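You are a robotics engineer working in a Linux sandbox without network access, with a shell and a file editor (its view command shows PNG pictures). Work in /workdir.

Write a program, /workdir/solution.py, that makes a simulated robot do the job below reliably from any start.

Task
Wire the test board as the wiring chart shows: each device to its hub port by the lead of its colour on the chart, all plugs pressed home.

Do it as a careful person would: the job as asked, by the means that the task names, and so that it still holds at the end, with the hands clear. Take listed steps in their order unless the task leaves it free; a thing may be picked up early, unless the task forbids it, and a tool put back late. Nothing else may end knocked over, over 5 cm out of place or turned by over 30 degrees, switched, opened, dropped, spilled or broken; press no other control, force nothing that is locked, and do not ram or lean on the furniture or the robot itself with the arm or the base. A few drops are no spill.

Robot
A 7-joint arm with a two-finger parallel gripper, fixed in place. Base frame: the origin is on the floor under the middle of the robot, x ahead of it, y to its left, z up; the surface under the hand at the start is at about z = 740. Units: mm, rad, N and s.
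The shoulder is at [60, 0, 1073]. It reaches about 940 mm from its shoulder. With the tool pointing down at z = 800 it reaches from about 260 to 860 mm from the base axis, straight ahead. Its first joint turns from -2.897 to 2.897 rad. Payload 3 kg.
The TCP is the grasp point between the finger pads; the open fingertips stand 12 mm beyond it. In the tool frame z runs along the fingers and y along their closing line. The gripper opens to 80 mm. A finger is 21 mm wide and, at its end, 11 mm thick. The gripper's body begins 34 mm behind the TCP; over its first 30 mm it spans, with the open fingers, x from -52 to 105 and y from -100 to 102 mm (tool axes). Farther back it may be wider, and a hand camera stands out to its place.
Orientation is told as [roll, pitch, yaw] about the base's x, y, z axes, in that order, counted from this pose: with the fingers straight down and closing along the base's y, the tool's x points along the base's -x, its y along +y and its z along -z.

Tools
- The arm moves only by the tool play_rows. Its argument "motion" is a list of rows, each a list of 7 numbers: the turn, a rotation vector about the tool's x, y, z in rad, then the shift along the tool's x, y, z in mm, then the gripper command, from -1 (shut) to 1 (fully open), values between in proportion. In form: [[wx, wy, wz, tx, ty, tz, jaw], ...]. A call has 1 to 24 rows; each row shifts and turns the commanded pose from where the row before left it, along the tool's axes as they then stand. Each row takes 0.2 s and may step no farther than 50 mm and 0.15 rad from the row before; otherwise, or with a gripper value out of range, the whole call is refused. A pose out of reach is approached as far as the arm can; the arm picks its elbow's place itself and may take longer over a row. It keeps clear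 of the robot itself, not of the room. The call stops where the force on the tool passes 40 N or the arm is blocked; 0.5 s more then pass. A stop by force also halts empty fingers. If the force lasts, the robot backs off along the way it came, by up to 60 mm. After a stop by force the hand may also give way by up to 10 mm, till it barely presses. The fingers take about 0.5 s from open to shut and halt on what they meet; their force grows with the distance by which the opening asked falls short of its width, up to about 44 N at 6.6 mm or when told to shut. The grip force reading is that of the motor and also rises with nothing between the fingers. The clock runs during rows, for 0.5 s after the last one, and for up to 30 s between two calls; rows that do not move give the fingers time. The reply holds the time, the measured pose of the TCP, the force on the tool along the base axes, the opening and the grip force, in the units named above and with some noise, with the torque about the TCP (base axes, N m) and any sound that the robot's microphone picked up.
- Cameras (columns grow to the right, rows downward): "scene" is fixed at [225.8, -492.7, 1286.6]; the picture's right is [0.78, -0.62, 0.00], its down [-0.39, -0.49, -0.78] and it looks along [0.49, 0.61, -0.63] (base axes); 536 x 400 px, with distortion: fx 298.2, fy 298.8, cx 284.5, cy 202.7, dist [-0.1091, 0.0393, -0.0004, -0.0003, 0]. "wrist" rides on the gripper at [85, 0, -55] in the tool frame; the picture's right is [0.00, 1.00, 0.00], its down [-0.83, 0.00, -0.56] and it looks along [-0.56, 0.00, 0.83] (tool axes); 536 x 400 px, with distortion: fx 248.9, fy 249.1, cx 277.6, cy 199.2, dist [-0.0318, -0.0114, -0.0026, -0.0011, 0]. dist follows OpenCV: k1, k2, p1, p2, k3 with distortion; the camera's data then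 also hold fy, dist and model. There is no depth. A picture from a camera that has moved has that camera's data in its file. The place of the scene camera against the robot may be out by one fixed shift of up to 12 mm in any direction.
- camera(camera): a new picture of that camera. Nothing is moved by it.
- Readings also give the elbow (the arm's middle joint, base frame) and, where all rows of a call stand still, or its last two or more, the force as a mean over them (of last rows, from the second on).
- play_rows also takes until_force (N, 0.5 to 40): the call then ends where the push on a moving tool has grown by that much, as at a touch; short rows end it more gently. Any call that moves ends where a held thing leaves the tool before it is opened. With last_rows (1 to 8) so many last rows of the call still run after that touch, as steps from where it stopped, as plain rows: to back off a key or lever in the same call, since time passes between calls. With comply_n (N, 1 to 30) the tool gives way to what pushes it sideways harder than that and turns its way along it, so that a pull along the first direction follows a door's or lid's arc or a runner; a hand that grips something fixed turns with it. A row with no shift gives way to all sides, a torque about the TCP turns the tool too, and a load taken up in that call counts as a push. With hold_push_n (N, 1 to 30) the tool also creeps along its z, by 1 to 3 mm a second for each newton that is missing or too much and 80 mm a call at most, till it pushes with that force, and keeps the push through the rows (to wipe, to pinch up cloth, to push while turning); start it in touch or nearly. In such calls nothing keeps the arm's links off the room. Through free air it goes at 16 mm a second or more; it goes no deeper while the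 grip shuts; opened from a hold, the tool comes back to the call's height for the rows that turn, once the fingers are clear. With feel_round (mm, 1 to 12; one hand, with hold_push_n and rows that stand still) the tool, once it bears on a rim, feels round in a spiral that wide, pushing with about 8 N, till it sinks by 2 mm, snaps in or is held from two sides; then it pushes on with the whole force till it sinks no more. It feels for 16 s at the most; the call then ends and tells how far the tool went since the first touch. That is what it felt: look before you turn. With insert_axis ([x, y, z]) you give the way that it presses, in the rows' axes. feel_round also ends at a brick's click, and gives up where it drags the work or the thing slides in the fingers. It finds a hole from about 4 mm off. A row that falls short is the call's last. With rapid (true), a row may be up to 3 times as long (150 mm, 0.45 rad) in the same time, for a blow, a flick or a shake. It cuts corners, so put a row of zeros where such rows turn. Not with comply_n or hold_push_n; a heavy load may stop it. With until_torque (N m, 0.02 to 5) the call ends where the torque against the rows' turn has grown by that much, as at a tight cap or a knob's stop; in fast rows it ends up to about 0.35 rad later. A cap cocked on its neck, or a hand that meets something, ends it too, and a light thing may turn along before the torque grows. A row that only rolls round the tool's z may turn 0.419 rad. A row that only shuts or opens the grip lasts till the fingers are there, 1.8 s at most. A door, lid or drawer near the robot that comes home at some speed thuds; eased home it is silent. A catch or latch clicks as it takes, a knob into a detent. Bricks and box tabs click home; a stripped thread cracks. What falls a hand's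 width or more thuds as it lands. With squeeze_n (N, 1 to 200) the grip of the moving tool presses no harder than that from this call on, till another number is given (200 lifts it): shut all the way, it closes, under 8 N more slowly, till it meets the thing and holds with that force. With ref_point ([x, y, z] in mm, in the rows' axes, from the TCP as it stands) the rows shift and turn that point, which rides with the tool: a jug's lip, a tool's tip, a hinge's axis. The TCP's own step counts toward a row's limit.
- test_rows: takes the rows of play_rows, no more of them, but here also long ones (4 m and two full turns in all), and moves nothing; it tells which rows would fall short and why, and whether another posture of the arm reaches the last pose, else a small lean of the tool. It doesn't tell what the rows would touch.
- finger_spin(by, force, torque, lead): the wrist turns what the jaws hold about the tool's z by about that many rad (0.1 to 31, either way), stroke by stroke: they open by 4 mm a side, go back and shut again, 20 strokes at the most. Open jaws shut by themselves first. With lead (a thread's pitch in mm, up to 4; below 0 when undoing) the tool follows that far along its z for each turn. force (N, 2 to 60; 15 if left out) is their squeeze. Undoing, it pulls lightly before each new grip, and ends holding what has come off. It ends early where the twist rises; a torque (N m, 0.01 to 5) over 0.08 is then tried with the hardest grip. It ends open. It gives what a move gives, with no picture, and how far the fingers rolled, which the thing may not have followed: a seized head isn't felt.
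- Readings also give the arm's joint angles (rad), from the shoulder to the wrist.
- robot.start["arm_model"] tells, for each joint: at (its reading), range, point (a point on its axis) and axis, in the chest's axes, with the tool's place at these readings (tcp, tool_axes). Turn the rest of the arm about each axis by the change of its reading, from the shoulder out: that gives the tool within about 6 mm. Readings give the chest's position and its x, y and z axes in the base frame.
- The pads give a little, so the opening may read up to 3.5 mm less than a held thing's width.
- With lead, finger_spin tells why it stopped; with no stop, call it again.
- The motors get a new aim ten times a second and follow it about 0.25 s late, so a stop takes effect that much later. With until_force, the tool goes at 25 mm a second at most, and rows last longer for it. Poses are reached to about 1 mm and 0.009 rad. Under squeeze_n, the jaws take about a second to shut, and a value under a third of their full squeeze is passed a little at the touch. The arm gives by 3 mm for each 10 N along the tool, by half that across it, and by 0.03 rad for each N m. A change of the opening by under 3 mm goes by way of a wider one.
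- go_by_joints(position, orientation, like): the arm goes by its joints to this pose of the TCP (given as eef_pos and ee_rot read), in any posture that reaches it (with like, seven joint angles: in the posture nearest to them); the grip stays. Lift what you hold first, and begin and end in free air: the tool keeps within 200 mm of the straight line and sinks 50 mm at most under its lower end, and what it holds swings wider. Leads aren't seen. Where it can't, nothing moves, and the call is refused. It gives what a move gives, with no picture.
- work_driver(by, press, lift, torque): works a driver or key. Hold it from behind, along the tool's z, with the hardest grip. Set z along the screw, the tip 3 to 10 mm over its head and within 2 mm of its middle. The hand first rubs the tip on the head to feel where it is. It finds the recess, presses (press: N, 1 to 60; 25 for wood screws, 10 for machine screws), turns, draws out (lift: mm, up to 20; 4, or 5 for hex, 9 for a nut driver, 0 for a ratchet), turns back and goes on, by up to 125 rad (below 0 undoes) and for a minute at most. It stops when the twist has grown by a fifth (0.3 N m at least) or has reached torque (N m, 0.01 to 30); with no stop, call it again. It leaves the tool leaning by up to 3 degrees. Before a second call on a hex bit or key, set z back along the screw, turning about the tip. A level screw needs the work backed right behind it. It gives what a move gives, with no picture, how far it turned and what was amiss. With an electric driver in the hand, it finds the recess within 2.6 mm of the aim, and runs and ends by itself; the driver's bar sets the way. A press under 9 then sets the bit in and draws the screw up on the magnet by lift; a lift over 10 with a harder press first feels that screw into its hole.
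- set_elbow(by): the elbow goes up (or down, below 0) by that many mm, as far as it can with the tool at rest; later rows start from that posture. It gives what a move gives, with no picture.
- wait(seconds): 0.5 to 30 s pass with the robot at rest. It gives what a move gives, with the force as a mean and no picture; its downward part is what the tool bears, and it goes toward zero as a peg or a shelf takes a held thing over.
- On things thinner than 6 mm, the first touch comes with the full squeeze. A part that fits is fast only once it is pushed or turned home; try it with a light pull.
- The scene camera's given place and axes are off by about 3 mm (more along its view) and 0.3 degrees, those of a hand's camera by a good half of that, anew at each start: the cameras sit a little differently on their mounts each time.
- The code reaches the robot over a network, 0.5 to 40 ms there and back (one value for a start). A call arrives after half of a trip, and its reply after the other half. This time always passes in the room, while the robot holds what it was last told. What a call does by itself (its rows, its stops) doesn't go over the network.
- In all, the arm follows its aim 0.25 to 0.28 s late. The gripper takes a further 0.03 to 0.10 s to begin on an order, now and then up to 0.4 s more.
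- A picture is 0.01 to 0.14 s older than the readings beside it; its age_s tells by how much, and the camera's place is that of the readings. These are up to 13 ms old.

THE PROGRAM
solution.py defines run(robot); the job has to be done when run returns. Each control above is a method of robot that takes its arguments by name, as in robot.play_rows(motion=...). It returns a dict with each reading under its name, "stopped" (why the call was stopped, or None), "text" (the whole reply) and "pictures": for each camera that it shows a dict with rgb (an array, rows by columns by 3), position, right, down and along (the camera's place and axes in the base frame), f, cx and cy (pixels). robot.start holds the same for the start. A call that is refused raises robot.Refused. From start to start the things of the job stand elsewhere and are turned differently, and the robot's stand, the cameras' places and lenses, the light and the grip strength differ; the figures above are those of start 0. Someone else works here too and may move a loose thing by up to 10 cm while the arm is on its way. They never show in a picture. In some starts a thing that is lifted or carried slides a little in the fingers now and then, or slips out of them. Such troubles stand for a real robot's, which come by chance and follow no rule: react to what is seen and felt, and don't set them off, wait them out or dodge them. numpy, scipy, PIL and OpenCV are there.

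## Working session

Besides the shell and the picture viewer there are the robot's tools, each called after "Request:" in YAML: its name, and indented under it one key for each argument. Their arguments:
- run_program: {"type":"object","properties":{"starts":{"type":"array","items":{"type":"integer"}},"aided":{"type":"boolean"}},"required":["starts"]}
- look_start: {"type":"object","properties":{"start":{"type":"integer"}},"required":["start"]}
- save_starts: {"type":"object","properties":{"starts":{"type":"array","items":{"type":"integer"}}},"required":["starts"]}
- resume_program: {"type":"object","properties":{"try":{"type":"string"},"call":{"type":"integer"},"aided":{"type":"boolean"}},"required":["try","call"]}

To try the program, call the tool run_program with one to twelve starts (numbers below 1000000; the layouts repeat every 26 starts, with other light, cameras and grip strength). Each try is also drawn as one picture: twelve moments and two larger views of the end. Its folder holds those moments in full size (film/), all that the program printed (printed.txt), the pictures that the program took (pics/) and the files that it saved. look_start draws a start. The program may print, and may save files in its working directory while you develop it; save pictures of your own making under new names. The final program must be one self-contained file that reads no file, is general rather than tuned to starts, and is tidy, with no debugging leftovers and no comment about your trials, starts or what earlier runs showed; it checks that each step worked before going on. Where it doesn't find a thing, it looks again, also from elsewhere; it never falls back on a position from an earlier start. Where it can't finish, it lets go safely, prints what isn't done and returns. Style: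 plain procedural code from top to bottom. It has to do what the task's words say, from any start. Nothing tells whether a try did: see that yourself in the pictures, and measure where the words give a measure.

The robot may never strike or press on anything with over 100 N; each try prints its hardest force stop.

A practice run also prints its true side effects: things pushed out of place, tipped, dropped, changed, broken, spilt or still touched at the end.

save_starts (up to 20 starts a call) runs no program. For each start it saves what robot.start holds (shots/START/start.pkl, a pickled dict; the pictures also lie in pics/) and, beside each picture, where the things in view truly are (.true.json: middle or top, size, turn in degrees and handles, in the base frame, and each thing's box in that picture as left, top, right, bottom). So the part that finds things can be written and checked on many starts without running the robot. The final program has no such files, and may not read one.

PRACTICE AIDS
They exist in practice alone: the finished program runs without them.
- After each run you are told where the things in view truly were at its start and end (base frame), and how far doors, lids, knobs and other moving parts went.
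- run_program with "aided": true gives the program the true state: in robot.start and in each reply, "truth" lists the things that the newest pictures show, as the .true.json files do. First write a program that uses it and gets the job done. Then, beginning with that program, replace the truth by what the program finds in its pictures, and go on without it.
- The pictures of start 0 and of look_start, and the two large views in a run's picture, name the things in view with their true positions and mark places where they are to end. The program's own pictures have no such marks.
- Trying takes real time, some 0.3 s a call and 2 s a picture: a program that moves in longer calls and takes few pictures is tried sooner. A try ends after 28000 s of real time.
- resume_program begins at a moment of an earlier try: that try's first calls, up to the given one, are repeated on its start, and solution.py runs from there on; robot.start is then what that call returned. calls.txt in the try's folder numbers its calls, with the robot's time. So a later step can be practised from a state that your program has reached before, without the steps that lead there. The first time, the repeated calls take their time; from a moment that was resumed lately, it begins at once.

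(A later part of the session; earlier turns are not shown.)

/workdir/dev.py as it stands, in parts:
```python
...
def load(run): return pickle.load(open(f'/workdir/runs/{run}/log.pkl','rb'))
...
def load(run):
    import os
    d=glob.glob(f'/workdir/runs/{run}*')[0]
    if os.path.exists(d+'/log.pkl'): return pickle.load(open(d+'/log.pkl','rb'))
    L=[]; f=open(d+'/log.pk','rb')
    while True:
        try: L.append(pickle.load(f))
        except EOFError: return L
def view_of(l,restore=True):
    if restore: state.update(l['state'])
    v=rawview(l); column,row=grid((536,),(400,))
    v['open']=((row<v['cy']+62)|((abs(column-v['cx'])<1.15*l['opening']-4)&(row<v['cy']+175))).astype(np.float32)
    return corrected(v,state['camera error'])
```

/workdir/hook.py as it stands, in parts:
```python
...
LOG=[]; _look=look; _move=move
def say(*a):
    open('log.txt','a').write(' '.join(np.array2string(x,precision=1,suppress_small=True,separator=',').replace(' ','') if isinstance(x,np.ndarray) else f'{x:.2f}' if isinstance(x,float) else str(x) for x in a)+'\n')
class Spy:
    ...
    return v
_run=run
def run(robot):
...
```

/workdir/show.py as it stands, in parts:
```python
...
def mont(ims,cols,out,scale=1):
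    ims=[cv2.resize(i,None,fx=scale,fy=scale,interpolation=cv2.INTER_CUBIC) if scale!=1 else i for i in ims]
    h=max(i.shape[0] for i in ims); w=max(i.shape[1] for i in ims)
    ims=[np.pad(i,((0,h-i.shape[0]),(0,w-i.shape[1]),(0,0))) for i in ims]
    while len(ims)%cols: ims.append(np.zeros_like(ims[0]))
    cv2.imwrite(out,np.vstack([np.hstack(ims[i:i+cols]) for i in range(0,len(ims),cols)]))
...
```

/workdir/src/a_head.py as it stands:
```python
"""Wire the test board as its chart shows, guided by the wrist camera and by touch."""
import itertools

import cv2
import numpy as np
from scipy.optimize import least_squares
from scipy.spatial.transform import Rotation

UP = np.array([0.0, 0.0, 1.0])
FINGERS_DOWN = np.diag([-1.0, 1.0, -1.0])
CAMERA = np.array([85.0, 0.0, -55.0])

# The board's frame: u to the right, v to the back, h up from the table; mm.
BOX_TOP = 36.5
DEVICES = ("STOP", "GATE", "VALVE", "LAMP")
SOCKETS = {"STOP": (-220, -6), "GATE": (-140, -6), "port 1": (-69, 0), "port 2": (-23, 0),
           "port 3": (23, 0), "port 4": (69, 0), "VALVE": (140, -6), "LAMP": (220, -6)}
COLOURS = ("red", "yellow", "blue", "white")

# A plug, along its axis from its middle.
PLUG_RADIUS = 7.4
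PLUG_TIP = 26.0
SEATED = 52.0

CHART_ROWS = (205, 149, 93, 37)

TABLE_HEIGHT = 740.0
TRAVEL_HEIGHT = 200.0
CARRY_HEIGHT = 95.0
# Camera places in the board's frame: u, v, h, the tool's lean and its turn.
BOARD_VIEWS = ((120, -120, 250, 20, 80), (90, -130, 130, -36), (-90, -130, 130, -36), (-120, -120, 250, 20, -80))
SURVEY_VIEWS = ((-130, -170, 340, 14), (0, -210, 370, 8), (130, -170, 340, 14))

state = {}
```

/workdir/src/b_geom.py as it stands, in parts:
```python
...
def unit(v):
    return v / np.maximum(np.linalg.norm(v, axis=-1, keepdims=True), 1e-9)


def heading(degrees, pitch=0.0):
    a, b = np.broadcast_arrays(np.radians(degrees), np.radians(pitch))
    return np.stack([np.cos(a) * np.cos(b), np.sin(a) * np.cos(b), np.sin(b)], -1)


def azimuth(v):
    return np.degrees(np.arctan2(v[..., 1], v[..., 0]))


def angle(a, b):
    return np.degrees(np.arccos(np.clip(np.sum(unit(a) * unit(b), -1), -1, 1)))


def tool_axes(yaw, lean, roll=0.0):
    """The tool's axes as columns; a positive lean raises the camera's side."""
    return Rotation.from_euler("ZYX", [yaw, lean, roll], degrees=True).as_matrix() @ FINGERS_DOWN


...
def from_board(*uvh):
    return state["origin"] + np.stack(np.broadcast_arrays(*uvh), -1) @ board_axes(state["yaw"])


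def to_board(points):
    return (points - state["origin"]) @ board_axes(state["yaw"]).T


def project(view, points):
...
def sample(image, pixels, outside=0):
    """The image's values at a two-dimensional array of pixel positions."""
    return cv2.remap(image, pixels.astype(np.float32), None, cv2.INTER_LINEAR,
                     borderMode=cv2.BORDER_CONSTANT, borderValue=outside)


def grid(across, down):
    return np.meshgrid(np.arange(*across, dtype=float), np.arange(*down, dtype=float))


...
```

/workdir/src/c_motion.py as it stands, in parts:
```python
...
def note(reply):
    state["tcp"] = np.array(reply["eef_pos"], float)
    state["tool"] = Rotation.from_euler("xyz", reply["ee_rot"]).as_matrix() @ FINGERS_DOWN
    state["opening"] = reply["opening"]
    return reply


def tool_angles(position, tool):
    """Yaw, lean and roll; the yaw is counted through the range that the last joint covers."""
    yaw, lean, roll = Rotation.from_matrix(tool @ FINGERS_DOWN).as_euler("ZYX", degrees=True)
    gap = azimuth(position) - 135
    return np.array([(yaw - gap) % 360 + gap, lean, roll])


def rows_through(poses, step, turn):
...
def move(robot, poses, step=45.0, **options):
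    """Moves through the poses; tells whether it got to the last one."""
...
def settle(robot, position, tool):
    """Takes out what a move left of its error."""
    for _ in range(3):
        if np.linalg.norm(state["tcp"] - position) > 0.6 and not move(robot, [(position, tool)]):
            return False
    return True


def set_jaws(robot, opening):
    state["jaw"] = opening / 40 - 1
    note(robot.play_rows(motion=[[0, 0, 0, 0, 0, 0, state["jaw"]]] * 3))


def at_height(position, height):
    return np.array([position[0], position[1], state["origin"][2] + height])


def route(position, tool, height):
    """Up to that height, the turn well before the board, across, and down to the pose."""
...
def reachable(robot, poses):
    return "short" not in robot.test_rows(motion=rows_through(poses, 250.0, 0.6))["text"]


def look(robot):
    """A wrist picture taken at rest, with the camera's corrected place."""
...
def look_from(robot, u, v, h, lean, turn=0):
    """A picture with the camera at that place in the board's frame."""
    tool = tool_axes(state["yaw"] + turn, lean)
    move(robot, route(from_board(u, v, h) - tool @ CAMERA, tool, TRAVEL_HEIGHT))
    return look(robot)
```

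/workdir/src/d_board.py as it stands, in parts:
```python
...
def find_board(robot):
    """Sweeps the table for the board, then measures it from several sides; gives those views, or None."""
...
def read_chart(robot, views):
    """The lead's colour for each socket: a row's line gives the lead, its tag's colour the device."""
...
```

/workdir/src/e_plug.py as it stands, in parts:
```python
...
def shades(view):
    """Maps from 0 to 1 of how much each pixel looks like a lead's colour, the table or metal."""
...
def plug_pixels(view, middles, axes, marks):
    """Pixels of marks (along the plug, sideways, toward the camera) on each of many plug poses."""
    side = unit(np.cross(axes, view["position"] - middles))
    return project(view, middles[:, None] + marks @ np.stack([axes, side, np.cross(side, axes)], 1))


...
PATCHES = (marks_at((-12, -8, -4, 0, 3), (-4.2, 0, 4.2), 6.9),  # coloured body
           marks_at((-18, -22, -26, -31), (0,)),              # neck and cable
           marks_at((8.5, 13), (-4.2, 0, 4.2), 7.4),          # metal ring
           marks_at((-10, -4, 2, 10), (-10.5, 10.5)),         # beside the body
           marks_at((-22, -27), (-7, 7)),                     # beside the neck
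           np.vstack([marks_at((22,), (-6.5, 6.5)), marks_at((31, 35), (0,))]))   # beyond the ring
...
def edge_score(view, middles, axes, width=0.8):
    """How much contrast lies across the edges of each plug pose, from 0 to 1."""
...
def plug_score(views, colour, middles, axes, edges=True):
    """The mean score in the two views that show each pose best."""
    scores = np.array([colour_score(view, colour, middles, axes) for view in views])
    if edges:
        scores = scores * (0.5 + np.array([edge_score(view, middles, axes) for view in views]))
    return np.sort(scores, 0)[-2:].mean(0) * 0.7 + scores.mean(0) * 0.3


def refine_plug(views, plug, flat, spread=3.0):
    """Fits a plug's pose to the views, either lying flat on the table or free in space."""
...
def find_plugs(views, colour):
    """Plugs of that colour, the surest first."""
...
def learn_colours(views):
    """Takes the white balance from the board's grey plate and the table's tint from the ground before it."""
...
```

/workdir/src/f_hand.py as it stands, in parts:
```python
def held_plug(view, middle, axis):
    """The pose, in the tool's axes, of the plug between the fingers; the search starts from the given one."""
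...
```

View /workdir/v/a.png

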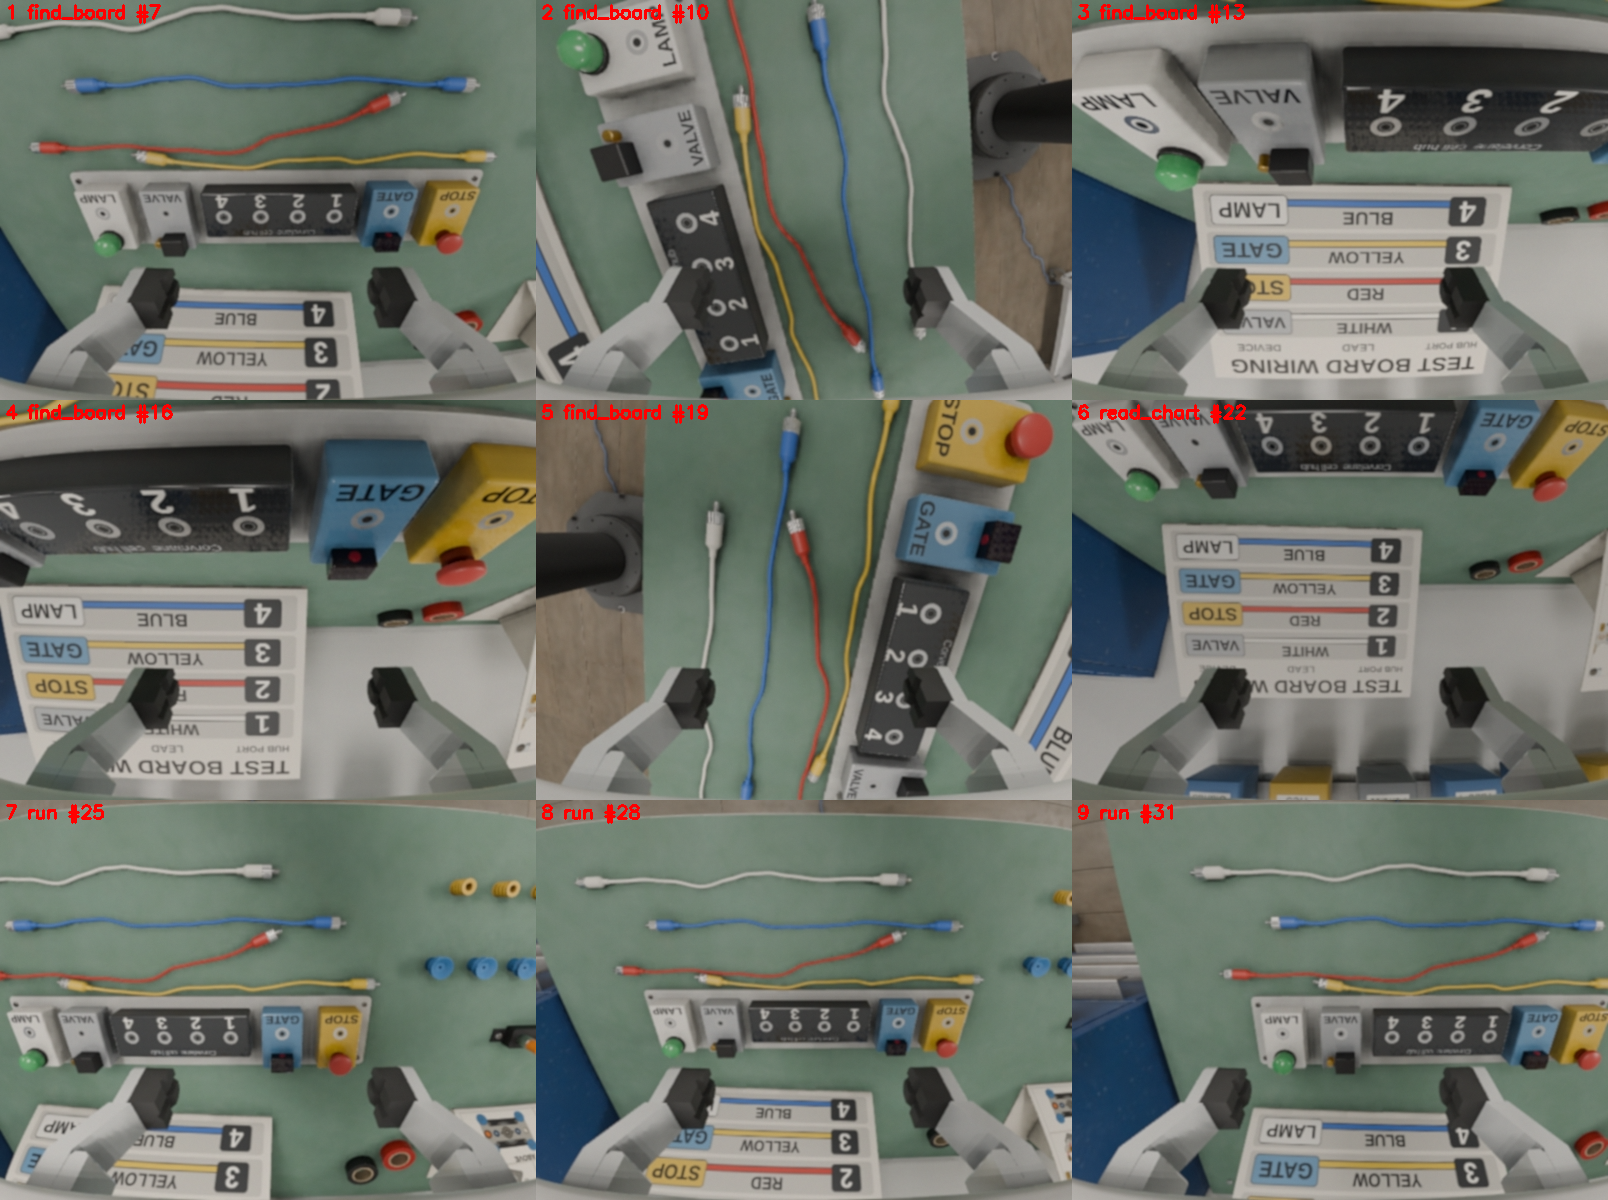

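```bash
cd /workdir && python3 - <<'E'
s=open('src/c_motion.py').read()
s=s.replace('''    return "short" not in robot.test_rows(motion=rows_through(poses, 250.0, 0.6))["text"]''','''    return robot.test_rows(motion=rows_through(poses, 250.0, 0.6))["text"].startswith("every row is in reach")''')
open('src/c_motion.py','w').write(s)
s=open('src/e_plug.py').read()
s=s.replace("return np.sort(scores, 0)[-2:].mean(0) * 0.7 + scores.mean(0) * 0.3","return np.sort(scores, 0)[-2:].mean(0)")
open('src/e_plug.py','w').write(s)
E
cat >> src/f_hand.py <<'E'


def seated_plug(views, socket, colour):
    """How far a plug of that colour stands proud of its seat in the socket; None if there is none."""
    rises = np.arange(-2, 10.1, 0.25)
    middles, axes = from_board(*SOCKETS[socket], SEATED + rises), np.tile(-UP, (len(rises), 1))
    edges, body = [], []
    for view in views:
        pixels = plug_pixels(view, middles, axes, PATCHES[0])
        if sample(view["open"], pixels).min() > 0.5:
            edges.append(edge_score(view, middles, axes))
            body.append(sample(shades(view)["metal" if colour == "white" else colour], pixels).mean(1))
    if not edges:
        return None
    best = np.argmax(np.mean(edges, 0))
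    state["dbg"] = (rises[best], np.max(edges, 0)[best], np.max(body, 0)[best])
    return rises[best] if np.max(edges, 0)[best] > 0.25 and np.max(body, 0)[best] > 0.5 else None
E
cat > src/g_plan.py <<'E'


# ---------------------------------------------------------------- maps and plans

MAP_U, MAP_V = grid((-560, 561, 2), (-440, 441, 2))


def on_map(layer, points):
    return sample(layer, (to_board(points)[..., :2] - (MAP_U[0, 0], MAP_V[0, 0])) / 2)


def widen(layer, mm):
    return cv2.dilate(layer, cv2.getStructuringElement(cv2.MORPH_ELLIPSE, (mm + 1, mm + 1)))


def distance_from(mask):
    return 2 * cv2.distanceTransform((~mask).astype(np.uint8), cv2.DIST_L2, 5)


def map_table(views, seated):
    """Maps of the heights of all that must not be touched, of the table's extent and of each lead's cable."""
    pixels = [project(view, from_board(MAP_U, MAP_V, 3.0)) for view in views]
    seen = np.array([sample(view["open"], p) > 0.9 for view, p in zip(views, pixels)])

    def layers(shade):
        return np.sort([sample(shades(view)[shade], p) * s for view, p, s in zip(views, pixels, seen)], 0)

    bare = layers("table")[-1] > 0.5
    count, patches, stats, _ = cv2.connectedComponentsWithStats(bare.astype(np.uint8))
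    wide = np.isin(patches, 1 + np.flatnonzero(stats[1:count, cv2.CC_STAT_AREA] > 1500))
    top = cv2.fillConvexPoly(np.zeros(bare.shape, np.uint8), cv2.convexHull(np.argwhere(wide)[:, ::-1]), 1) > 0
    covered = top & ~bare & seen.any(0) & ~((abs(MAP_U) < 280) & (MAP_V > -56))
    solid = 32.0 * (distance_from(distance_from(~covered) > 11) < 14)
    solid[(abs(MAP_U) < 271) & (MAP_V > -51) & (MAP_V < 67)] = 6
    solid[(abs(MAP_U) < 95) & (abs(MAP_V) < 32)] = BOX_TOP
    for u, _ in map(SOCKETS.get, DEVICES):
        solid[(abs(MAP_U - u) < 28) & (MAP_V > -37) & (MAP_V < 51)] = BOX_TOP
        solid[(abs(MAP_U - u) < 22) & (MAP_V > 12) & (MAP_V < 56)] = 76
    for u, v in map(SOCKETS.get, seated):
        solid[np.hypot(MAP_U - u, MAP_V - v) < 10] = 90
    u, v, yaw = state["chart"]
    across, back = (heading(yaw + a)[0] * (MAP_U - u) + heading(yaw + a)[1] * (MAP_V - v) for a in (0, 90))
    solid = np.maximum(solid, (abs(across) < 215) * np.clip(1.73 * (back + 8), 0, 275))
    cables = {colour: layers(colour)[-2] * (top & (solid < 10)) for colour in COLOURS}
    cables["white"] *= solid == 0
    return {"solid": solid.astype(np.float32), "edge": distance_from(~top), "cables": cables}


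def lies_over(upper, lower):
    """How clearly one cable's map fills a gap in the other's."""
    points = np.argwhere(upper > 0.6)[:, None, ::-1]
    if len(points) == 0:
        return 0.0
    ways = heading(np.arange(0, 180, 6))[:, :2]
    ends = [np.min([sample(lower, points + k * ways) for k in (-far, -near, near, far)], 0).max(1)
            for near, far in ((3.5, 5.5), (7, 9), (11, 13))]
    gap = np.max(ends, 0) - sample(widen(lower, 2), points)[:, 0]
    return float(gap.max())


def clutter(maps, plugs, own):
    """Heights of the other leads' cables and of all loose plugs but this one."""
    heights = 5.0 * (np.max([maps["cables"][c] for c in COLOURS if c != own["colour"]], 0) > 0.5)
    heights[np.hypot(*(to_board(own["middle"] + 8 * own["axis"])[:2, None, None] - (MAP_U, MAP_V))) < 10] = 0
    for plug in plugs:
        if plug is not own:
            for s, radius in ((-22, 4), (-10, 7), (-3, 7), (4, 7), (11, 7), (22, 4)):
                u, v, h = to_board(plug["middle"] + s * plug["axis"])
                heights = np.maximum(heights, (h + radius) * (np.hypot(MAP_U - u, MAP_V - v) < radius + 1))
    return heights.astype(np.float32)


def hand_points(opening):
    """Points on the fingers, with the way they close, and on the rest of the hand; in the tool's axes."""
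    fingers = [(x, side * y, z) for x in (-10.5, 0, 10.5) for side in (-1, 1) for z in (12, 2)
               for y in (9, opening / 2, opening / 2 + 5.5, opening / 2 + 11)]
    body = [(x, side * (opening / 2 + y), z) for x in (-11, 11) for side in (-1, 1) for y, z in ((15, -12), (24, -25))]
    body += [(x, y, z) for x, z in ((-20, -36), (0, -36), (20, -36), (-28, -65), (28, -65)) for y in range(-100, 101, 20)]
    body += [(x, y, z) for x, z in ((-52, -58), (-52, -80), (-52, -100), (65, -45), (85, -45), (103, -43))
             for y in (-24, 0, 24)]
    body += [(*(55 * heading(a)[:2]), z) for a in range(0, 360, 30) for z in (-110, -160, -210, -260)]
    return np.array(fingers, float), np.array(body, float)


def headroom(layer, tcps, tools, points):
    """For each hand pose, the least height of the points over the map."""
    placed = tcps[:, None] + points @ tools.transpose(0, 2, 1)
    return (placed[..., 2] - state["origin"][2] - on_map(layer, placed)).min(1)


def grip_place(middle, axis, tool, along, depth):
    """The TCP with which the fingertips reach that deep past the plug's axis."""
    inward = unit(tool[:, 2] - (tool[:, 2] @ axis) * axis)
    return middle + along * axis + (depth - 12 * (tool[:, 2] @ inward) - 10.5 * abs(tool[:, 0] @ inward)) * inward


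def in_wrist_range(tcp, yaw):
    return (yaw - azimuth(tcp) + 108) % 360 < 300


def plan_grips(maps, plugs, plug):
    """Ways to take the plug, cheapest first. A slanted grip serves to plug it in, any other only to lay it elsewhere."""
    soft, near, far = clutter(maps, plugs, plug), widen(maps["solid"], 2), widen(maps["solid"], 8)
    axis, bearing = plug["axis"], azimuth(plug["axis"])
    dip = np.clip(GRIP_PITCH - 90 + angle(axis, -UP), -35, 52)
    ways = [(bearing + 180, dip, 0, -4.5, 6.7, True), (bearing + 180, dip - 4, 0, -4.5, 6.7, True)]
    ways += [(bearing + flip, lean, roll, along, depth, False) for flip in (0, 180) for lean in (0, 20, -12)
             for roll in ((0,) if plug["flat"] else (0, -20, 20)) for along in (-3, 7, -9) for depth in (6.7, 4, 1.2)]
    grips = []
    for opening in (32, 22):
        tools = np.array([tool_axes(yaw, lean) @ tool_axes(0, 0).T @ tool_axes(0, 0, roll) for yaw, lean, roll, *_ in ways])
        tcps = np.array([grip_place(plug["middle"], axis, tool, *way[3:5]) for tool, way in zip(tools, ways)])
        fingers, body = hand_points(opening)
        free = (headroom(near, tcps, tools, fingers) > -0.5) & (headroom(far, tcps, tools, body) > 3)
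        snag = np.minimum(np.minimum(headroom(soft, tcps, tools, fingers), headroom(soft, tcps, tools, body)), 0)
        for i in np.flatnonzero(free):
            yaw, lean, roll, along, depth, slanted = ways[i]
            if in_wrist_range(tcps[i], yaw):
                inside = tools[i].T @ axis
                direct = slanted and abs(90 - angle(inside, UP) - GRIP_PITCH) < 6
                awkward = abs((yaw - azimuth(tcps[i]) + 135) % 360 - 180) / 30 + abs(roll) / 4 + abs(along + 3) / 2
                cost = (abs(lean - dip) if direct else 40 + abs(lean) / 5) + awkward - 12 * snag[i] + 5 * (6.7 - depth)
                grips.append({"cost": cost + (32 - opening) / 3, "tcp": tcps[i], "tool": tools[i], "opening": opening,
                              "along": along, "depth": depth, "direct": direct})
    return sorted(grips, key=lambda grip: grip["cost"])


def plan_spots(maps, plugs, plug, anchor, span):
    """Free places and bearings, best first, to lay the plug for a slanted grip; its cable leads to the anchor."""
    u, v, veer = (a.ravel() for a in np.meshgrid(np.arange(-320, 321, 12), np.arange(-300, -99, 8), np.arange(-60, 61, 20)))
    middles = from_board(u, v, PLUG_RADIUS)
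    length = np.linalg.norm((middles - anchor)[:, :2], axis=1)
    bearings = azimuth(middles - anchor) + veer
    keep = (length < span + 10) & (length > span - 170) & in_wrist_range(middles, bearings + 180)
    middles, length, bearings, veer = middles[keep], length[keep], bearings[keep], veer[keep]
    if len(middles) == 0:
        return []
    turns = Rotation.from_euler("z", bearings, degrees=True).as_matrix()
    slant = tool_axes(180, GRIP_PITCH)
    tcps = middles + turns @ grip_place(np.zeros(3), heading(0), slant, -4.5, 6.7)
    spine = middles[:, None] + np.array([-45, -30, -15, 0, 15, 28])[:, None] * heading(bearings)[:, None]
    room = (on_map(distance_from(clutter(maps, plugs, plug) > 0), spine) + (20, 14, 0, 0, 6, 12)).min(1)
    costs = (2 * np.maximum(36 - room, 0) + 3 * np.maximum(35 - on_map(maps["edge"], spine).min(1), 0)
             + abs(length - span + 35) / 4 + abs(veer) / 3 + np.linalg.norm(middles - plug["middle"], axis=1) / 12)
    for margin, fine in ((10, 500), (26, 20), (40, 8)):
        costs += fine * (headroom(widen(maps["solid"], margin), tcps, turns @ slant, np.vstack(hand_points(32))) < 0)
    return [(middles[i], bearings[i]) for i in np.argsort(costs)[:60] if costs[i] < 500]
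E
cat > src/h_job.py <<'E'


# ---------------------------------------------------------------- handling

def holding():
    return 10.0 < state["opening"] < 16.5


def take(robot, views, maps, plugs, plug, grip):
    """Looks at the plug again from close by and grips it; gives its pose in the tool's axes, or None."""
    set_jaws(robot, grip["opening"])
    if not move(robot, route(grip["tcp"] + 65 * UP, grip["tool"], TRAVEL_HEIGHT)):
        return None
    close = look(robot)
    fitted = refine_plug([close] if plug["flat"] else [close, *views], plug, plug["flat"], spread=1.5)
    say("  close", plug_score([close], plug["colour"], fitted["middle"][None], fitted["axis"][None])[0], fitted["middle"] - plug["middle"], angle(fitted["axis"], plug["axis"]), truth_of(fitted))
    if plug_score([close], plug["colour"], fitted["middle"][None], fitted["axis"][None])[0] < 0.62:
        return None
    tool = Rotation.from_rotvec(UP * np.cross(plug["axis"], fitted["axis"])[2]).as_matrix() @ grip["tool"]
    tcp = grip_place(fitted["middle"], fitted["axis"], tool, grip["along"], grip["depth"])
    if not (move(robot, [(tcp + 14 * UP, tool)], step=25, until_force=12) and settle(robot, tcp + 14 * UP, tool)):
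        return None
    move(robot, [(tcp, tool)], step=4, until_force=8)
    if abs(state["tcp"][2] - tcp[2]) > 3.5 + max(grip["depth"] - 5, 0):
        return None
    settle(robot, tcp, tool)
    set_jaws(robot, 0)
    say("  gripped", state["opening"], state["tcp"] - tcp)
    if not holding():
        return None
    middle = state["tool"].T @ (fitted["middle"] - state["tcp"]) * (1, 0, 1)
    return middle, unit(state["tool"].T @ fitted["axis"] * (1, 0, 1))


def let_go(robot, way):
    """Opens the fingers a little and draws the hand away."""
    set_jaws(robot, max(state["opening"] + 12, 26))
    move(robot, [(state["tcp"] + way, state["tool"])], step=20)


def lay_down(robot, held, spots):
    """Lays the held plug flat on the first of the spots that the arm reaches."""
    middle, axis = held
    pitch = np.degrees(np.arctan2(axis[2], axis[0]))
    backward = abs(pitch) > 90
    lean = np.clip((pitch + 180 * backward + 180) % 360 - 180, -12, 52)
    height = max(to_board(state["tcp"])[2] + 10, 50) if to_board(state["tcp"])[1] < -60 else CARRY_HEIGHT + 20
    for spot, bearing in spots:
        yaw = bearing + 180 * (not backward)
        tool = tool_axes(yaw, lean)
        lowest = min((hand_points(26)[0] @ tool[2]).min(), *(tool[2] @ (middle + s * axis) - 7.4 for s in (-14, 16)))
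        tcp = at_height(spot - tool @ middle, 1 - lowest)
        poses = route(tcp + 12 * UP, tool, height)
        if in_wrist_range(tcp, yaw) and reachable(robot, poses):
            say("  lay", to_board(spot), bearing - state["yaw"] + 90, lean)
            if move(robot, poses, step=25):
                move(robot, [(tcp, tool)], step=4, until_force=6)
            break
    let_go(robot, 70 * UP)


def check_grip(robot, held):
    """Measures how the plug sits in the fingers; None if it is gone or can't be plugged in like that."""
    if not holding():
        return None
    middle, axis, quality = held_plug(look(robot), *held)
    say("  held", middle, 90 - angle(axis, UP), quality, truth_held())
    if angle(axis, held[1]) < 5 and np.linalg.norm(middle - held[0]) < 3.5:
        middle, axis = (middle + held[0]) / 2, axis + held[1]
    held[:] = middle * (1, 0, 1), unit(axis * (1, 0, 1))
    fingertip = (np.array([10.5, 0, 12]) - held[0]) @ held[1]
    return held if quality > 0.3 and 40 < 90 - angle(held[1], UP) < 60 and -2 < fingertip < 15.8 else None


def upright_pose(held, tip, turn=0):
    """The hand's pose, reaching in from the front, that holds the plug upright with its tip there."""
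    tool = tool_axes(state["yaw"] + turn, -angle(held[1], UP))
    return tip - tool @ (held[0] + PLUG_TIP * held[1]), tool


def press_home(robot, held, hole):
    """Feels for the hole and presses; a plug that jams is rocked under the push. Tells whether it snapped in."""
    def proud():
        return (state["tcp"] + state["tool"] @ (held[0] + PLUG_TIP * held[1]) - hole)[2] + 10

    still = [[0, 0, 0, 0, 0, 0, -1]]
    down = (state["tool"].T @ -UP).tolist()
    reply = note(robot.play_rows(motion=still * 24, hold_push_n=18, feel_round=7, insert_axis=down))
    say("  pressed", proud(), to_board(state["tcp"] + state["tool"] @ (held[0] + PLUG_TIP * held[1])) - to_board(hole))
    if "snap" not in reply["text"] and holding() and proud() < 7.5:
        rock = [[0, 0.02 * sign, 0, 0, 0, 0, -1] for sign in [1] * 6 + [-1] * 12 + [1] * 6]
        reply = note(robot.play_rows(motion=rock, hold_push_n=18, insert_axis=down,
                                     ref_point=(held[0] + 22 * held[1]).tolist()))
        say("  rocked", proud())
    return "snap" in reply["text"]


def plug_in(robot, held, socket):
    """Carries the held plug to the socket and presses it home; tells whether it snapped in."""
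    hole, front = from_board(*SOCKETS[socket], BOX_TOP), -heading(state["yaw"])
    if not (move(robot, [(at_height(state["tcp"], CARRY_HEIGHT), state["tool"])], step=25) and check_grip(robot, held)):
        return False
    for turn in (0, 15, -15, 28, -28):
        poses = route(*upright_pose(held, hole + 70 * front + 25 * UP, turn), CARRY_HEIGHT)
        if reachable(robot, poses + [upright_pose(held, hole - 10 * UP, turn)]):
            break
    if not move(robot, poses, step=30):
        return False
    for _ in range(3):
        if not (move(robot, [upright_pose(held, hole + 14 * UP, turn)], step=20) and check_grip(robot, held)):
            return False
        start = upright_pose(held, hole + 3 * UP, turn)
        if not (move(robot, [start], step=6) and settle(robot, *start)):
            return False
        if press_home(robot, held, hole):
            return True
        move(robot, [(state["tcp"] + 16 * UP, state["tool"])], step=4)
    return False


# ---------------------------------------------------------------- the job

def loose_plugs(views, maps, wiring, seated):
    plugs = []
    for colour in COLOURS:
        places = [from_board(*SOCKETS[socket], SEATED) for socket in seated]
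        wanted = sum(wiring[socket] == colour for socket in wiring if socket not in seated)
        found = [plug for plug in (find_plugs(views, colour) if wanted else [])
                 if plug["score"] > 0.7 and all(np.linalg.norm(plug["middle"] - place) > 15 for place in places)
                 and to_board(plug["middle"])[2] > on_map(maps["solid"], plug["middle"][None, None]).item() - 1]
        plugs += found[:wanted]
    return plugs


def choose(robot, maps, plugs, wiring, seated, failures):
    """The plug to take next, with its grip: a lead that is begun comes first, one under another lead last."""
    options = []
    for plug in plugs:
        colour = plug["colour"]
        others = {other["colour"] for other in plugs} - {colour}
        buried = sum(lies_over(maps["cables"][c], maps["cables"][colour])
                     > max(0.35, lies_over(maps["cables"][colour], maps["cables"][c])) for c in others)
        begun = any(wiring[socket] == colour for socket in seated)
        tried = sum(np.linalg.norm(plug["middle"] - place) < 15 for place in failures)
        grips = plan_grips(maps, plugs, plug)
        say("  plug", colour, to_board(plug["middle"]), int(azimuth(plug["axis"]) - state["yaw"] + 90), "flat" if plug["flat"] else int(angle(plug["axis"], -UP)), plug["score"], "buried", buried, [(int(g["cost"]), g["direct"]) for g in grips[:1]])
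        extra = 120 * buried - 150 * begun + 70 * tried + 200 * max(0.85 - plug["score"], 0)
        options += [(grip["cost"] + extra, plug, grip) for grip in grips[2 * tried:2 * tried + 5]]
    for _, plug, grip in sorted(options, key=lambda option: option[0]):
        if reachable(robot, route(grip["tcp"], grip["tool"], TRAVEL_HEIGHT)):
            return plug, grip
    return None, None


def work_on(robot, views, maps, plugs, plug, grip, wiring, seated):
    """Plugs that plug in, or lays it where it can be gripped for that; tells whether it was got hold of."""
    sockets = [socket for socket in wiring if wiring[socket] == plug["colour"]]
    other_ends = [other["middle"] for other in plugs if other["colour"] == plug["colour"] and other is not plug]
    anchor, span = (other_ends or [plug["middle"] - 380 * plug["axis"]])[0], LEAD_SPAN
    for socket in set(sockets) & seated:
        anchor, span = from_board(*SOCKETS[socket], 0), TETHER_SPAN
    target = min(set(sockets) - seated, key=lambda s: abs(np.linalg.norm(from_board(*SOCKETS[s], 0) - anchor) - TETHER_SPAN))
    say("TAKE", robot.n, plug["colour"], to_board(plug["middle"]), "->", target if grip["direct"] else "aside", int(grip["cost"]), grip["opening"], grip["depth"], tool_angles(grip["tcp"], grip["tool"]))
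    held = take(robot, views, maps, plugs, plug, grip)
    if held is None:
        let_go(robot, 40 * UP)
        return False
    held = list(held)
    if grip["direct"] and plug_in(robot, held, target):
        let_go(robot, -70 * state["tool"][:, 2])
        rise = seated_plug([look(robot)], target, plug["colour"])
        say("  SEATED", target, state["dbg"])
        seated.add(target)
    elif state["opening"] > 2:
        lay_down(robot, held, plan_spots(maps, plugs, plug, anchor, span))
    else:
        let_go(robot, 40 * UP)
    return True


def inspect(robot, wiring):
    """The sockets in which the right plug is seen to sit home."""
    views = [look_from(robot, u, -230, 170, -30) for u in (170, 0, -170)]
    good = set()
    for socket in wiring:
        rise = seated_plug(views, socket, wiring[socket])
        say("  inspect", socket, state["dbg"])
        if rise is not None and rise < 2:
            good.add(socket)
    return good


def run(robot):
    state.update({"jaw": 1.0, "camera error": np.zeros(6)})
    note(robot.start)
    views = find_board(robot)
    if views is None:
        print("Not done: the test board was not found.")
        return
    learn_colours(views)
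    wiring = read_chart(robot, views)
    if wiring is None:
        print("Not done: the wiring chart could not be read.")
        return
    seated, failures = set(), []
    for _ in range(24):
        set_jaws(robot, 80)
        views = [look_from(robot, *place) for place in SURVEY_VIEWS[::1 if to_board(state["tcp"])[0] < 0 else -1]]
        maps = map_table(views, seated)
        plugs = loose_plugs(views, maps, wiring, seated)
        say("SURVEY", robot.n, len(LOG) - 2, int(robot.clock))
        plug, grip = choose(robot, maps, plugs, wiring, seated, failures)
        if plug is None:
            break
        if not work_on(robot, views, maps, plugs, plug, grip, wiring, seated):
            failures.append(plug["middle"])
        if len(seated) == len(wiring):
            break
    seated = inspect(robot, wiring)
    print("Not done:", sorted(set(wiring) - seated))
E
python3 - <<'E'
s=open('/workdir/src/a_head.py').read()
s=s.replace('''CHART_ROWS''','''GRIP_PITCH = 48.0       # of the plug against the tool's x, for plugging in
LEAD_SPAN = 400.0       # from plug to plug of a loose lead
TETHER_SPAN = 280.0     # from a seated plug to the other one on the table
CHART_ROWS''',1)
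open('/workdir/src/a_head.py','w').write(s)
s=open('/workdir/hook.py').read()
s=s.replace('''_run=run''','''def truth_of(plug):
    c=[p for p in ROBOT.truth or [] if p['name']==plug['colour']+' plug']
    if not c: return ''
    p=min(c,key=lambda p:np.linalg.norm(plug['middle']-p['centre'])); return 'err'+str((plug['middle']-p['centre']).round(1).tolist())+f" tilt{p['tilt']}"
def truth_held():
    c=[p for p in ROBOT.truth or [] if 'plug' in p['name'] and np.linalg.norm(state['tcp']-p['centre'])<25]
    if not c: return ''
    return 'true'+str((state['tool'].T@(c[0]['centre']-state['tcp'])).round(1).tolist())+f" tilt{c[0]['tilt']} lean{tool_angles(state['tcp'],state['tool'])[1]:.0f}"
_run=run''')
s=s.replace("f'{x:.2f}' if isinstance(x,float) else","f'{x:.2f}' if isinstance(x,(float,np.floating)) else str([round(float(y),2) for y in x]) if isinstance(x,tuple) else")
open('/workdir/hook.py','w').write(s)
E
cat > t_plan.py <<'E'
from dev import *
say=print
ims=[]
for run in ('012_start6','012_start7','012_start13'):
    L=load(run); V=[view_of(l) for l in L[-3:]]
    wiring={'port 1': 'white', 'VALVE': 'white', 'port 2': 'red', 'STOP': 'red', 'port 3': 'yellow', 'GATE': 'yellow', 'port 4': 'blue', 'LAMP': 'blue'}
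    t=time.time(); maps=map_table(V,set()); t1=time.time(); plugs=loose_plugs(V,maps,wiring,set()); t2=time.time()
    print(run,{(a[0],b[0]):round(lies_over(maps['cables'][a],maps['cables'][b]),2) for a in COLOURS for b in COLOURS if a!=b and lies_over(maps['cables'][a],maps['cables'][b])>.1})
    im=np.dstack([np.clip(maps['solid']*3,0,200)]*3)+ (maps['edge']>0)[...,None]*np.array([0,50,0])
    for c,bgr in zip(COLOURS,[(0,0,255),(0,255,255),(255,80,0),(255,255,255)]): im[maps['cables'][c]>.5]=bgr
    im=im.astype(np.uint8); P=lambda p:tuple(((to_board(p)[:2]+(560,440))/2).astype(int).tolist())
    for p in plugs:
        g=plan_grips(maps,plugs,p); o=[q for q in plugs if q['colour']==p['colour'] and q is not p]
        sp=plan_spots(maps,plugs,p,o[0]['middle'],LEAD_SPAN)
        print(p['colour'],to_board(p['middle']).round(),round(p['score'],2),[(int(x['cost']),x['direct'],x['opening'],x['depth']) for x in g[:2]],[(to_board(m).round().tolist(),int(b-state['yaw']+90)) for m,b in sp[:1]])
        if sp and not (g and g[0]['direct']): cv2.arrowedLine(im,P(sp[0][0]-26*heading(sp[0][1])),P(sp[0][0]+26*heading(sp[0][1])),(255,0,255),2); cv2.line(im,P(p['middle']),P(sp[0][0]),(255,0,255))
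    print('times',t1-t,t2-t1,time.time()-t2); ims.append(im[::-1])
mont(ims,3,'v/a.png')
E
python3 t_plan.py 2>&1 | sed 's/np.True_/T/g;s/np.False_/F/g'
```

```text
012_start6 {('r', 'y'): 1.0, ('y', 'r'): 0.24}
red [-116. -130.    7.] 1.0 [(50, False, 22, 6.7), (54, False, 22, 6.7)] [([-44.0, -244.0, 7.0], 186)]
red [282. -82.   7.] 0.91 [(41, False, 32, 6.7), (44, False, 32, 6.7)] [([292.0, -164.0, 7.0], 15)]
Traceback (most recent call last):
  File "/workdir/t_plan.py", line 14, in <module>
    sp=plan_spots(maps,plugs,p,o[0]['middle'],LEAD_SPAN)
                               ~^^^
IndexError: list index out of range
```

View /workdir/v/a.png

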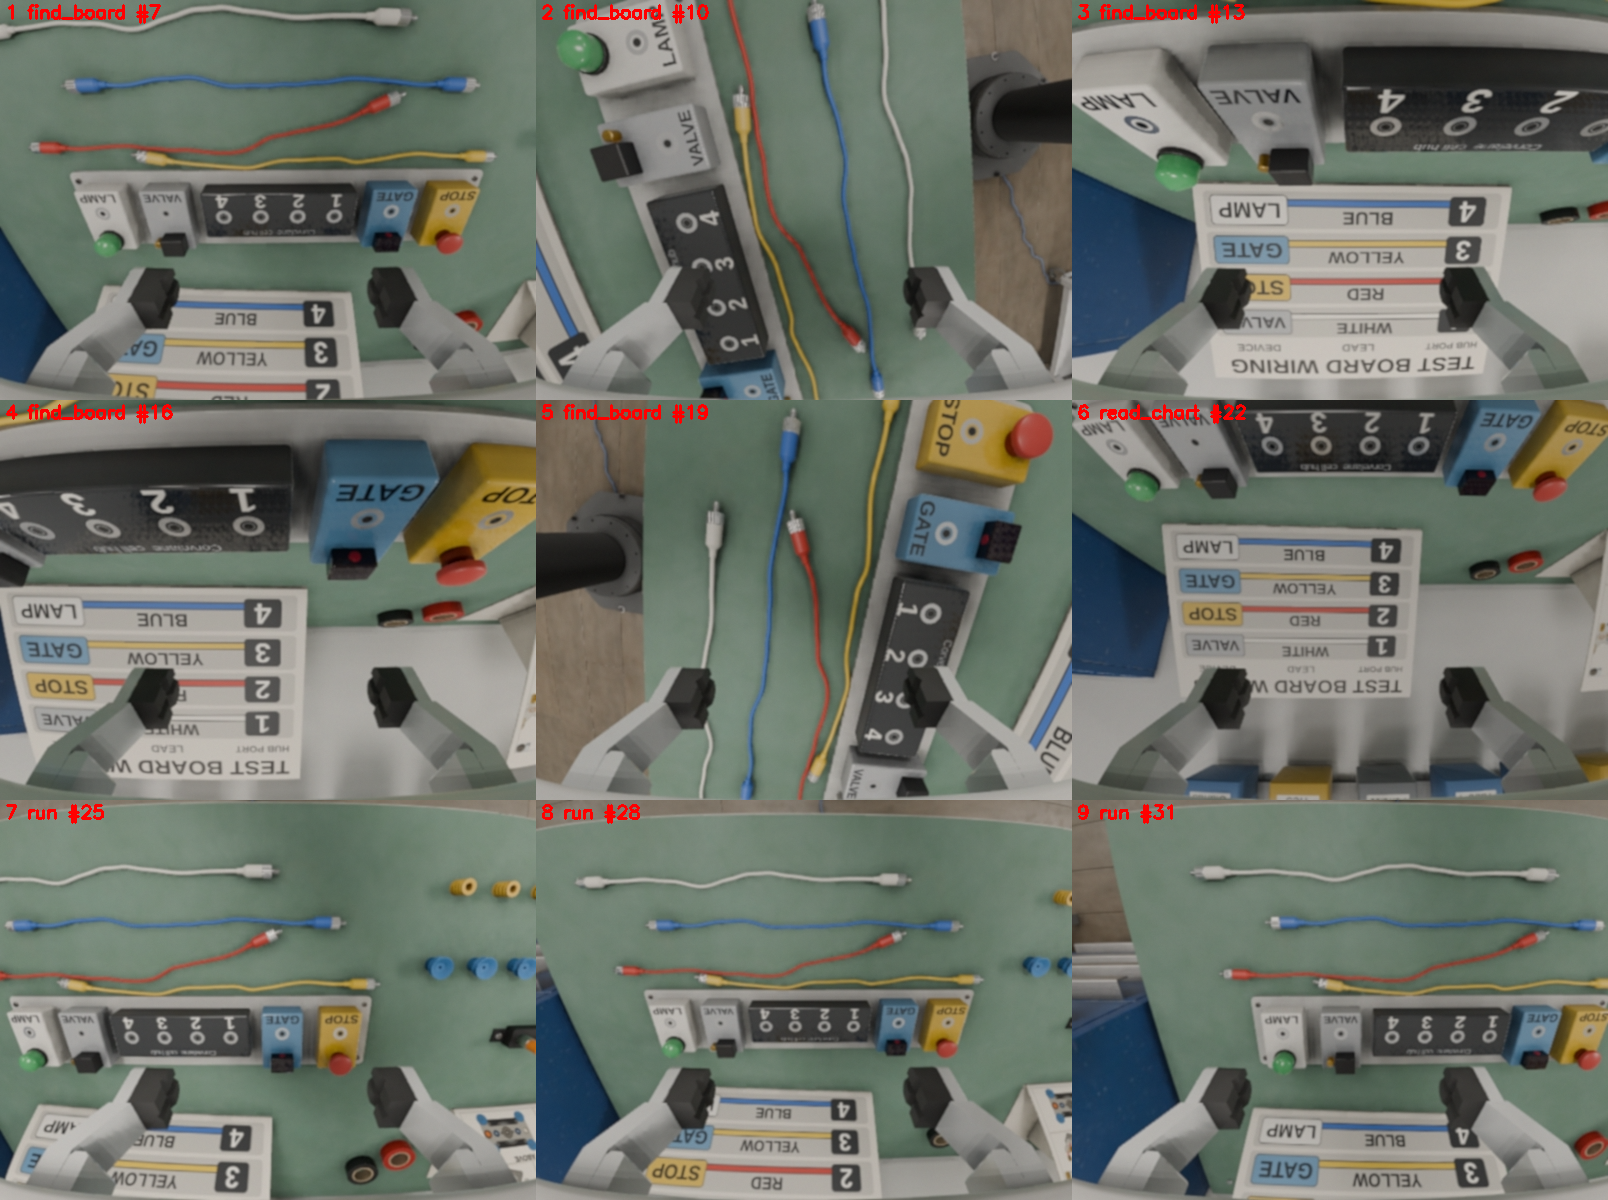

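```bash
cd /workdir && python3 - <<'E'
s=open('src/g_plan.py').read()
a=s.index('def map_table'); b=s.index('def lies_over')
s=s[:a]+'''def map_board(seated):
    """A map of the heights of the board, its devices, the seated plugs and the chart."""
    heights = 6.0 * ((abs(MAP_U) < 271) & (MAP_V > -51) & (MAP_V < 67))
    heights[(abs(MAP_U) < 95) & (abs(MAP_V) < 32)] = BOX_TOP
    for u, _ in map(SOCKETS.get, DEVICES):
        heights[(abs(MAP_U - u) < 28) & (MAP_V > -37) & (MAP_V < 51)] = BOX_TOP
        heights[(abs(MAP_U - u) < 22) & (MAP_V > 12) & (MAP_V < 56)] = 76
    for u, v in map(SOCKETS.get, seated):
        heights[np.hypot(MAP_U - u, MAP_V - v) < 10] = 90
    u, v, yaw = state["chart"]
    across, back = (heading(yaw + a)[0] * (MAP_U - u) + heading(yaw + a)[1] * (MAP_V - v) for a in (0, 90))
    return np.maximum(heights, (abs(across) < 215) * np.clip(1.73 * (back + 8), 0, 275)).astype(np.float32)


def map_plugs(plugs):
    heights = np.zeros(MAP_U.shape, np.float32)
    for plug, (s, radius) in itertools.product(plugs, ((-22, 4), (-10, 7), (-3, 7), (4, 7), (11, 7), (22, 4))):
        u, v, h = to_board(plug["middle"] + s * plug["axis"])
        inside = np.hypot(MAP_U - u, MAP_V - v) < radius + 1
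        heights[inside] = np.maximum(heights[inside], h + radius)
    return heights


def map_table(views, board, plugs):
    """Maps of the heights of all that must not be touched, of the way to the table's edge and of each cable."""
    pixels = [project(view, from_board(MAP_U, MAP_V, 3.0)) for view in views]
    seen = np.array([sample(view["open"], p) > 0.9 for view, p in zip(views, pixels)])

    def layers(shade):
        return np.sort([sample(shades(view)[shade], p) * s for view, p, s in zip(views, pixels, seen)], 0)

    bare = layers("table")[-1] > 0.5
    count, patches, stats, _ = cv2.connectedComponentsWithStats(bare.astype(np.uint8))
    wide = np.isin(patches, 1 + np.flatnonzero(stats[1:count, cv2.CC_STAT_AREA] > 1500))
    top = cv2.fillConvexPoly(np.zeros(bare.shape, np.uint8), cv2.convexHull(np.argwhere(wide)[:, ::-1]), 1) > 0
    covered = top & ~bare & seen.any(0) & ~((abs(MAP_U) < 280) & (MAP_V > -62)) & (widen(map_plugs(plugs), 4) == 0)
    bulky = distance_from(distance_from(~covered) > 11) < 14
    cables = {colour: layers(colour)[-2] * (top & ~bulky & (board < 10)) for colour in COLOURS}
    cables["white"] *= widen(board, 4) == 0
    return {"solid": np.maximum(board, np.float32(32) * bulky), "edge": distance_from(~top), "cables": cables}


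'''+s[b:]
a=s.index('def clutter'); b=s.index('def hand_points')
s=s[:a]+'''def clutter(maps, plugs, own):
    """Heights of the other leads' cables and of all loose plugs but this one."""
    cables = np.max([maps["cables"][colour] for colour in COLOURS if colour != own["colour"]], 0) > 0.5
    cables &= widen(map_plugs([own]), 2) == 0
    return np.maximum(np.float32(5) * cables, map_plugs([plug for plug in plugs if plug is not own]))


'''+s[b:]
open('src/g_plan.py','w').write(s)
s=open('src/h_job.py').read()
s=s.replace('def loose_plugs(views, maps, wiring, seated)','def loose_plugs(views, board, wiring, seated)').replace('on_map(maps["solid"], plug["middle"][None, None])','on_map(board, plug["middle"][None, None])')
s=s.replace('''        maps = map_table(views, seated)
        plugs = loose_plugs(views, maps, wiring, seated)
''','''        board = map_board(seated)
        plugs = loose_plugs(views, board, wiring, seated)
        maps = map_table(views, board, plugs)
''')
open('src/h_job.py','w').write(s)
s=open('t_plan.py').read()
s=s.replace("maps=map_table(V,set()); t1=time.time(); plugs=loose_plugs(V,maps,wiring,set()); t2=time.time()","board=map_board(set()); plugs=loose_plugs(V,board,wiring,set()); t1=time.time(); maps=map_table(V,board,plugs); t2=time.time()")
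open('t_plan.py','w').write(s)
E
python3 t_plan.py 2>&1 | sed 's/np.True_/T/g;s/np.False_/F/g'
```

```text
012_start6 {('r', 'y'): 1.0, ('y', 'r'): 0.24}
red [-116. -130.    7.] 1.0 [(50, False, 22, 6.7), (54, False, 22, 6.7)] [([-44.0, -244.0, 7.0], 186)]
red [282. -82.   7.] 0.91 [(41, False, 32, 6.7), (44, False, 32, 6.7)] [([292.0, -148.0, 7.0], -22)]
yellow [154. -67.   7.] 0.97 [] [([64.0, -180.0, 7.0], -19)]
yellow [-252.  -68.    7.] 0.95 [(80, False, 22, 1.2)] [([-188.0, -204.0, 7.0], 201)]
blue [-196. -150.    7.] 0.94 [(40, False, 32, 6.7), (43, False, 32, 6.7)] [([-176.0, -180.0, 7.0], 184)]
blue [ 210. -151.    7.] 0.91 [(2, T, 32, 6.7), (5, T, 22, 6.7)] [([172.0, -156.0, 7.0], 19)]
white [-110. -210.    7.] 0.96 [(5, T, 32, 6.7), (9, T, 22, 6.7)] [([-68.0, -212.0, 7.0], 180)]
white [ 296. -210.    7.] 0.94 [(2, T, 32, 6.7), (6, T, 22, 6.7)] [([256.0, -212.0, 7.0], 0)]
times 14.608526945114136 0.9308156967163086 10.669429063796997
012_start7 {('r', 'y'): 0.98, ('r', 'b'): 1.0, ('r', 'w'): 0.7, ('y', 'r'): 0.16}
red [  -6. -245.    7.] 1.11 [(3, T, 32, 6.7), (6, T, 22, 6.7)] [([4.0, -244.0, 7.0], 180)]
red [ 323. -124.    7.] 0.92 [(2, T, 32, 6.7), (5, T, 22, 6.7)] [([316.0, -204.0, 7.0], 7)]
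yellow [156. -63.   7.] 0.98 [] [([112.0, -236.0, 7.0], -26)]
yellow [-251.  -57.    7.] 0.9 [] [([-200.0, -204.0, 7.0], 201)]
blue [ 164. -142.    7.] 0.95 [(41, False, 32, 6.7), (44, False, 32, 6.7)] [([112.0, -236.0, 7.0], -11)]
blue [-243. -162.    7.] 0.92 [(40, False, 32, 6.7), (42, False, 32, 6.7)] [([-200.0, -188.0, 7.0], 207)]
white [ 273. -162.    7.] 0.94 [(2, T, 32, 6.7), (6, T, 22, 6.7)] [([232.0, -172.0, 7.0], 8)]
white [-129. -226.    7.] 0.94 [(40, False, 32, 6.7), (43, False, 32, 6.7)] [([-92.0, -220.0, 7.0], 188)]
times 12.004899263381958 0.850414514541626 8.925282955169678
012_start13 {('r', 'y'): 0.88, ('r', 'w'): 0.48}
red [-195. -169.    7.] 1.03 [(40, False, 32, 6.7), (43, False, 32, 6.7)] [([-152.0, -228.0, 7.0], 188)]
red [ 212. -176.    7.] 0.95 [(2, T, 32, 6.7), (6, T, 22, 6.7)] [([208.0, -180.0, 7.0], -1)]
yellow [-227.  -66.    7.] 0.97 [] [([-152.0, -228.0, 7.0], 205)]
yellow [179. -67.   7.] 0.92 [] [([88.0, -244.0, 7.0], -9)]
blue [-125. -132.    7.] 0.94 [(41, False, 32, 6.7), (43, False, 32, 6.7)] [([-44.0, -236.0, 7.0], 207)]
blue [277. -71.   7.] 0.84 [(52, False, 32, 6.7), (55, False, 22, 6.7)] [([232.0, -228.0, 7.0], -15)]
white [ 134. -203.    7.] 0.92 [(5, T, 22, 6.7), (9, T, 22, 6.7)] [([88.0, -228.0, 7.0], -8)]
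white [-270. -171.    7.] 0.87 [(40, False, 32, 6.7), (42, False, 32, 6.7)] [([-224.0, -244.0, 7.0], 186)]
times 16.885803699493408 0.8100149631500244 7.020600318908691
```

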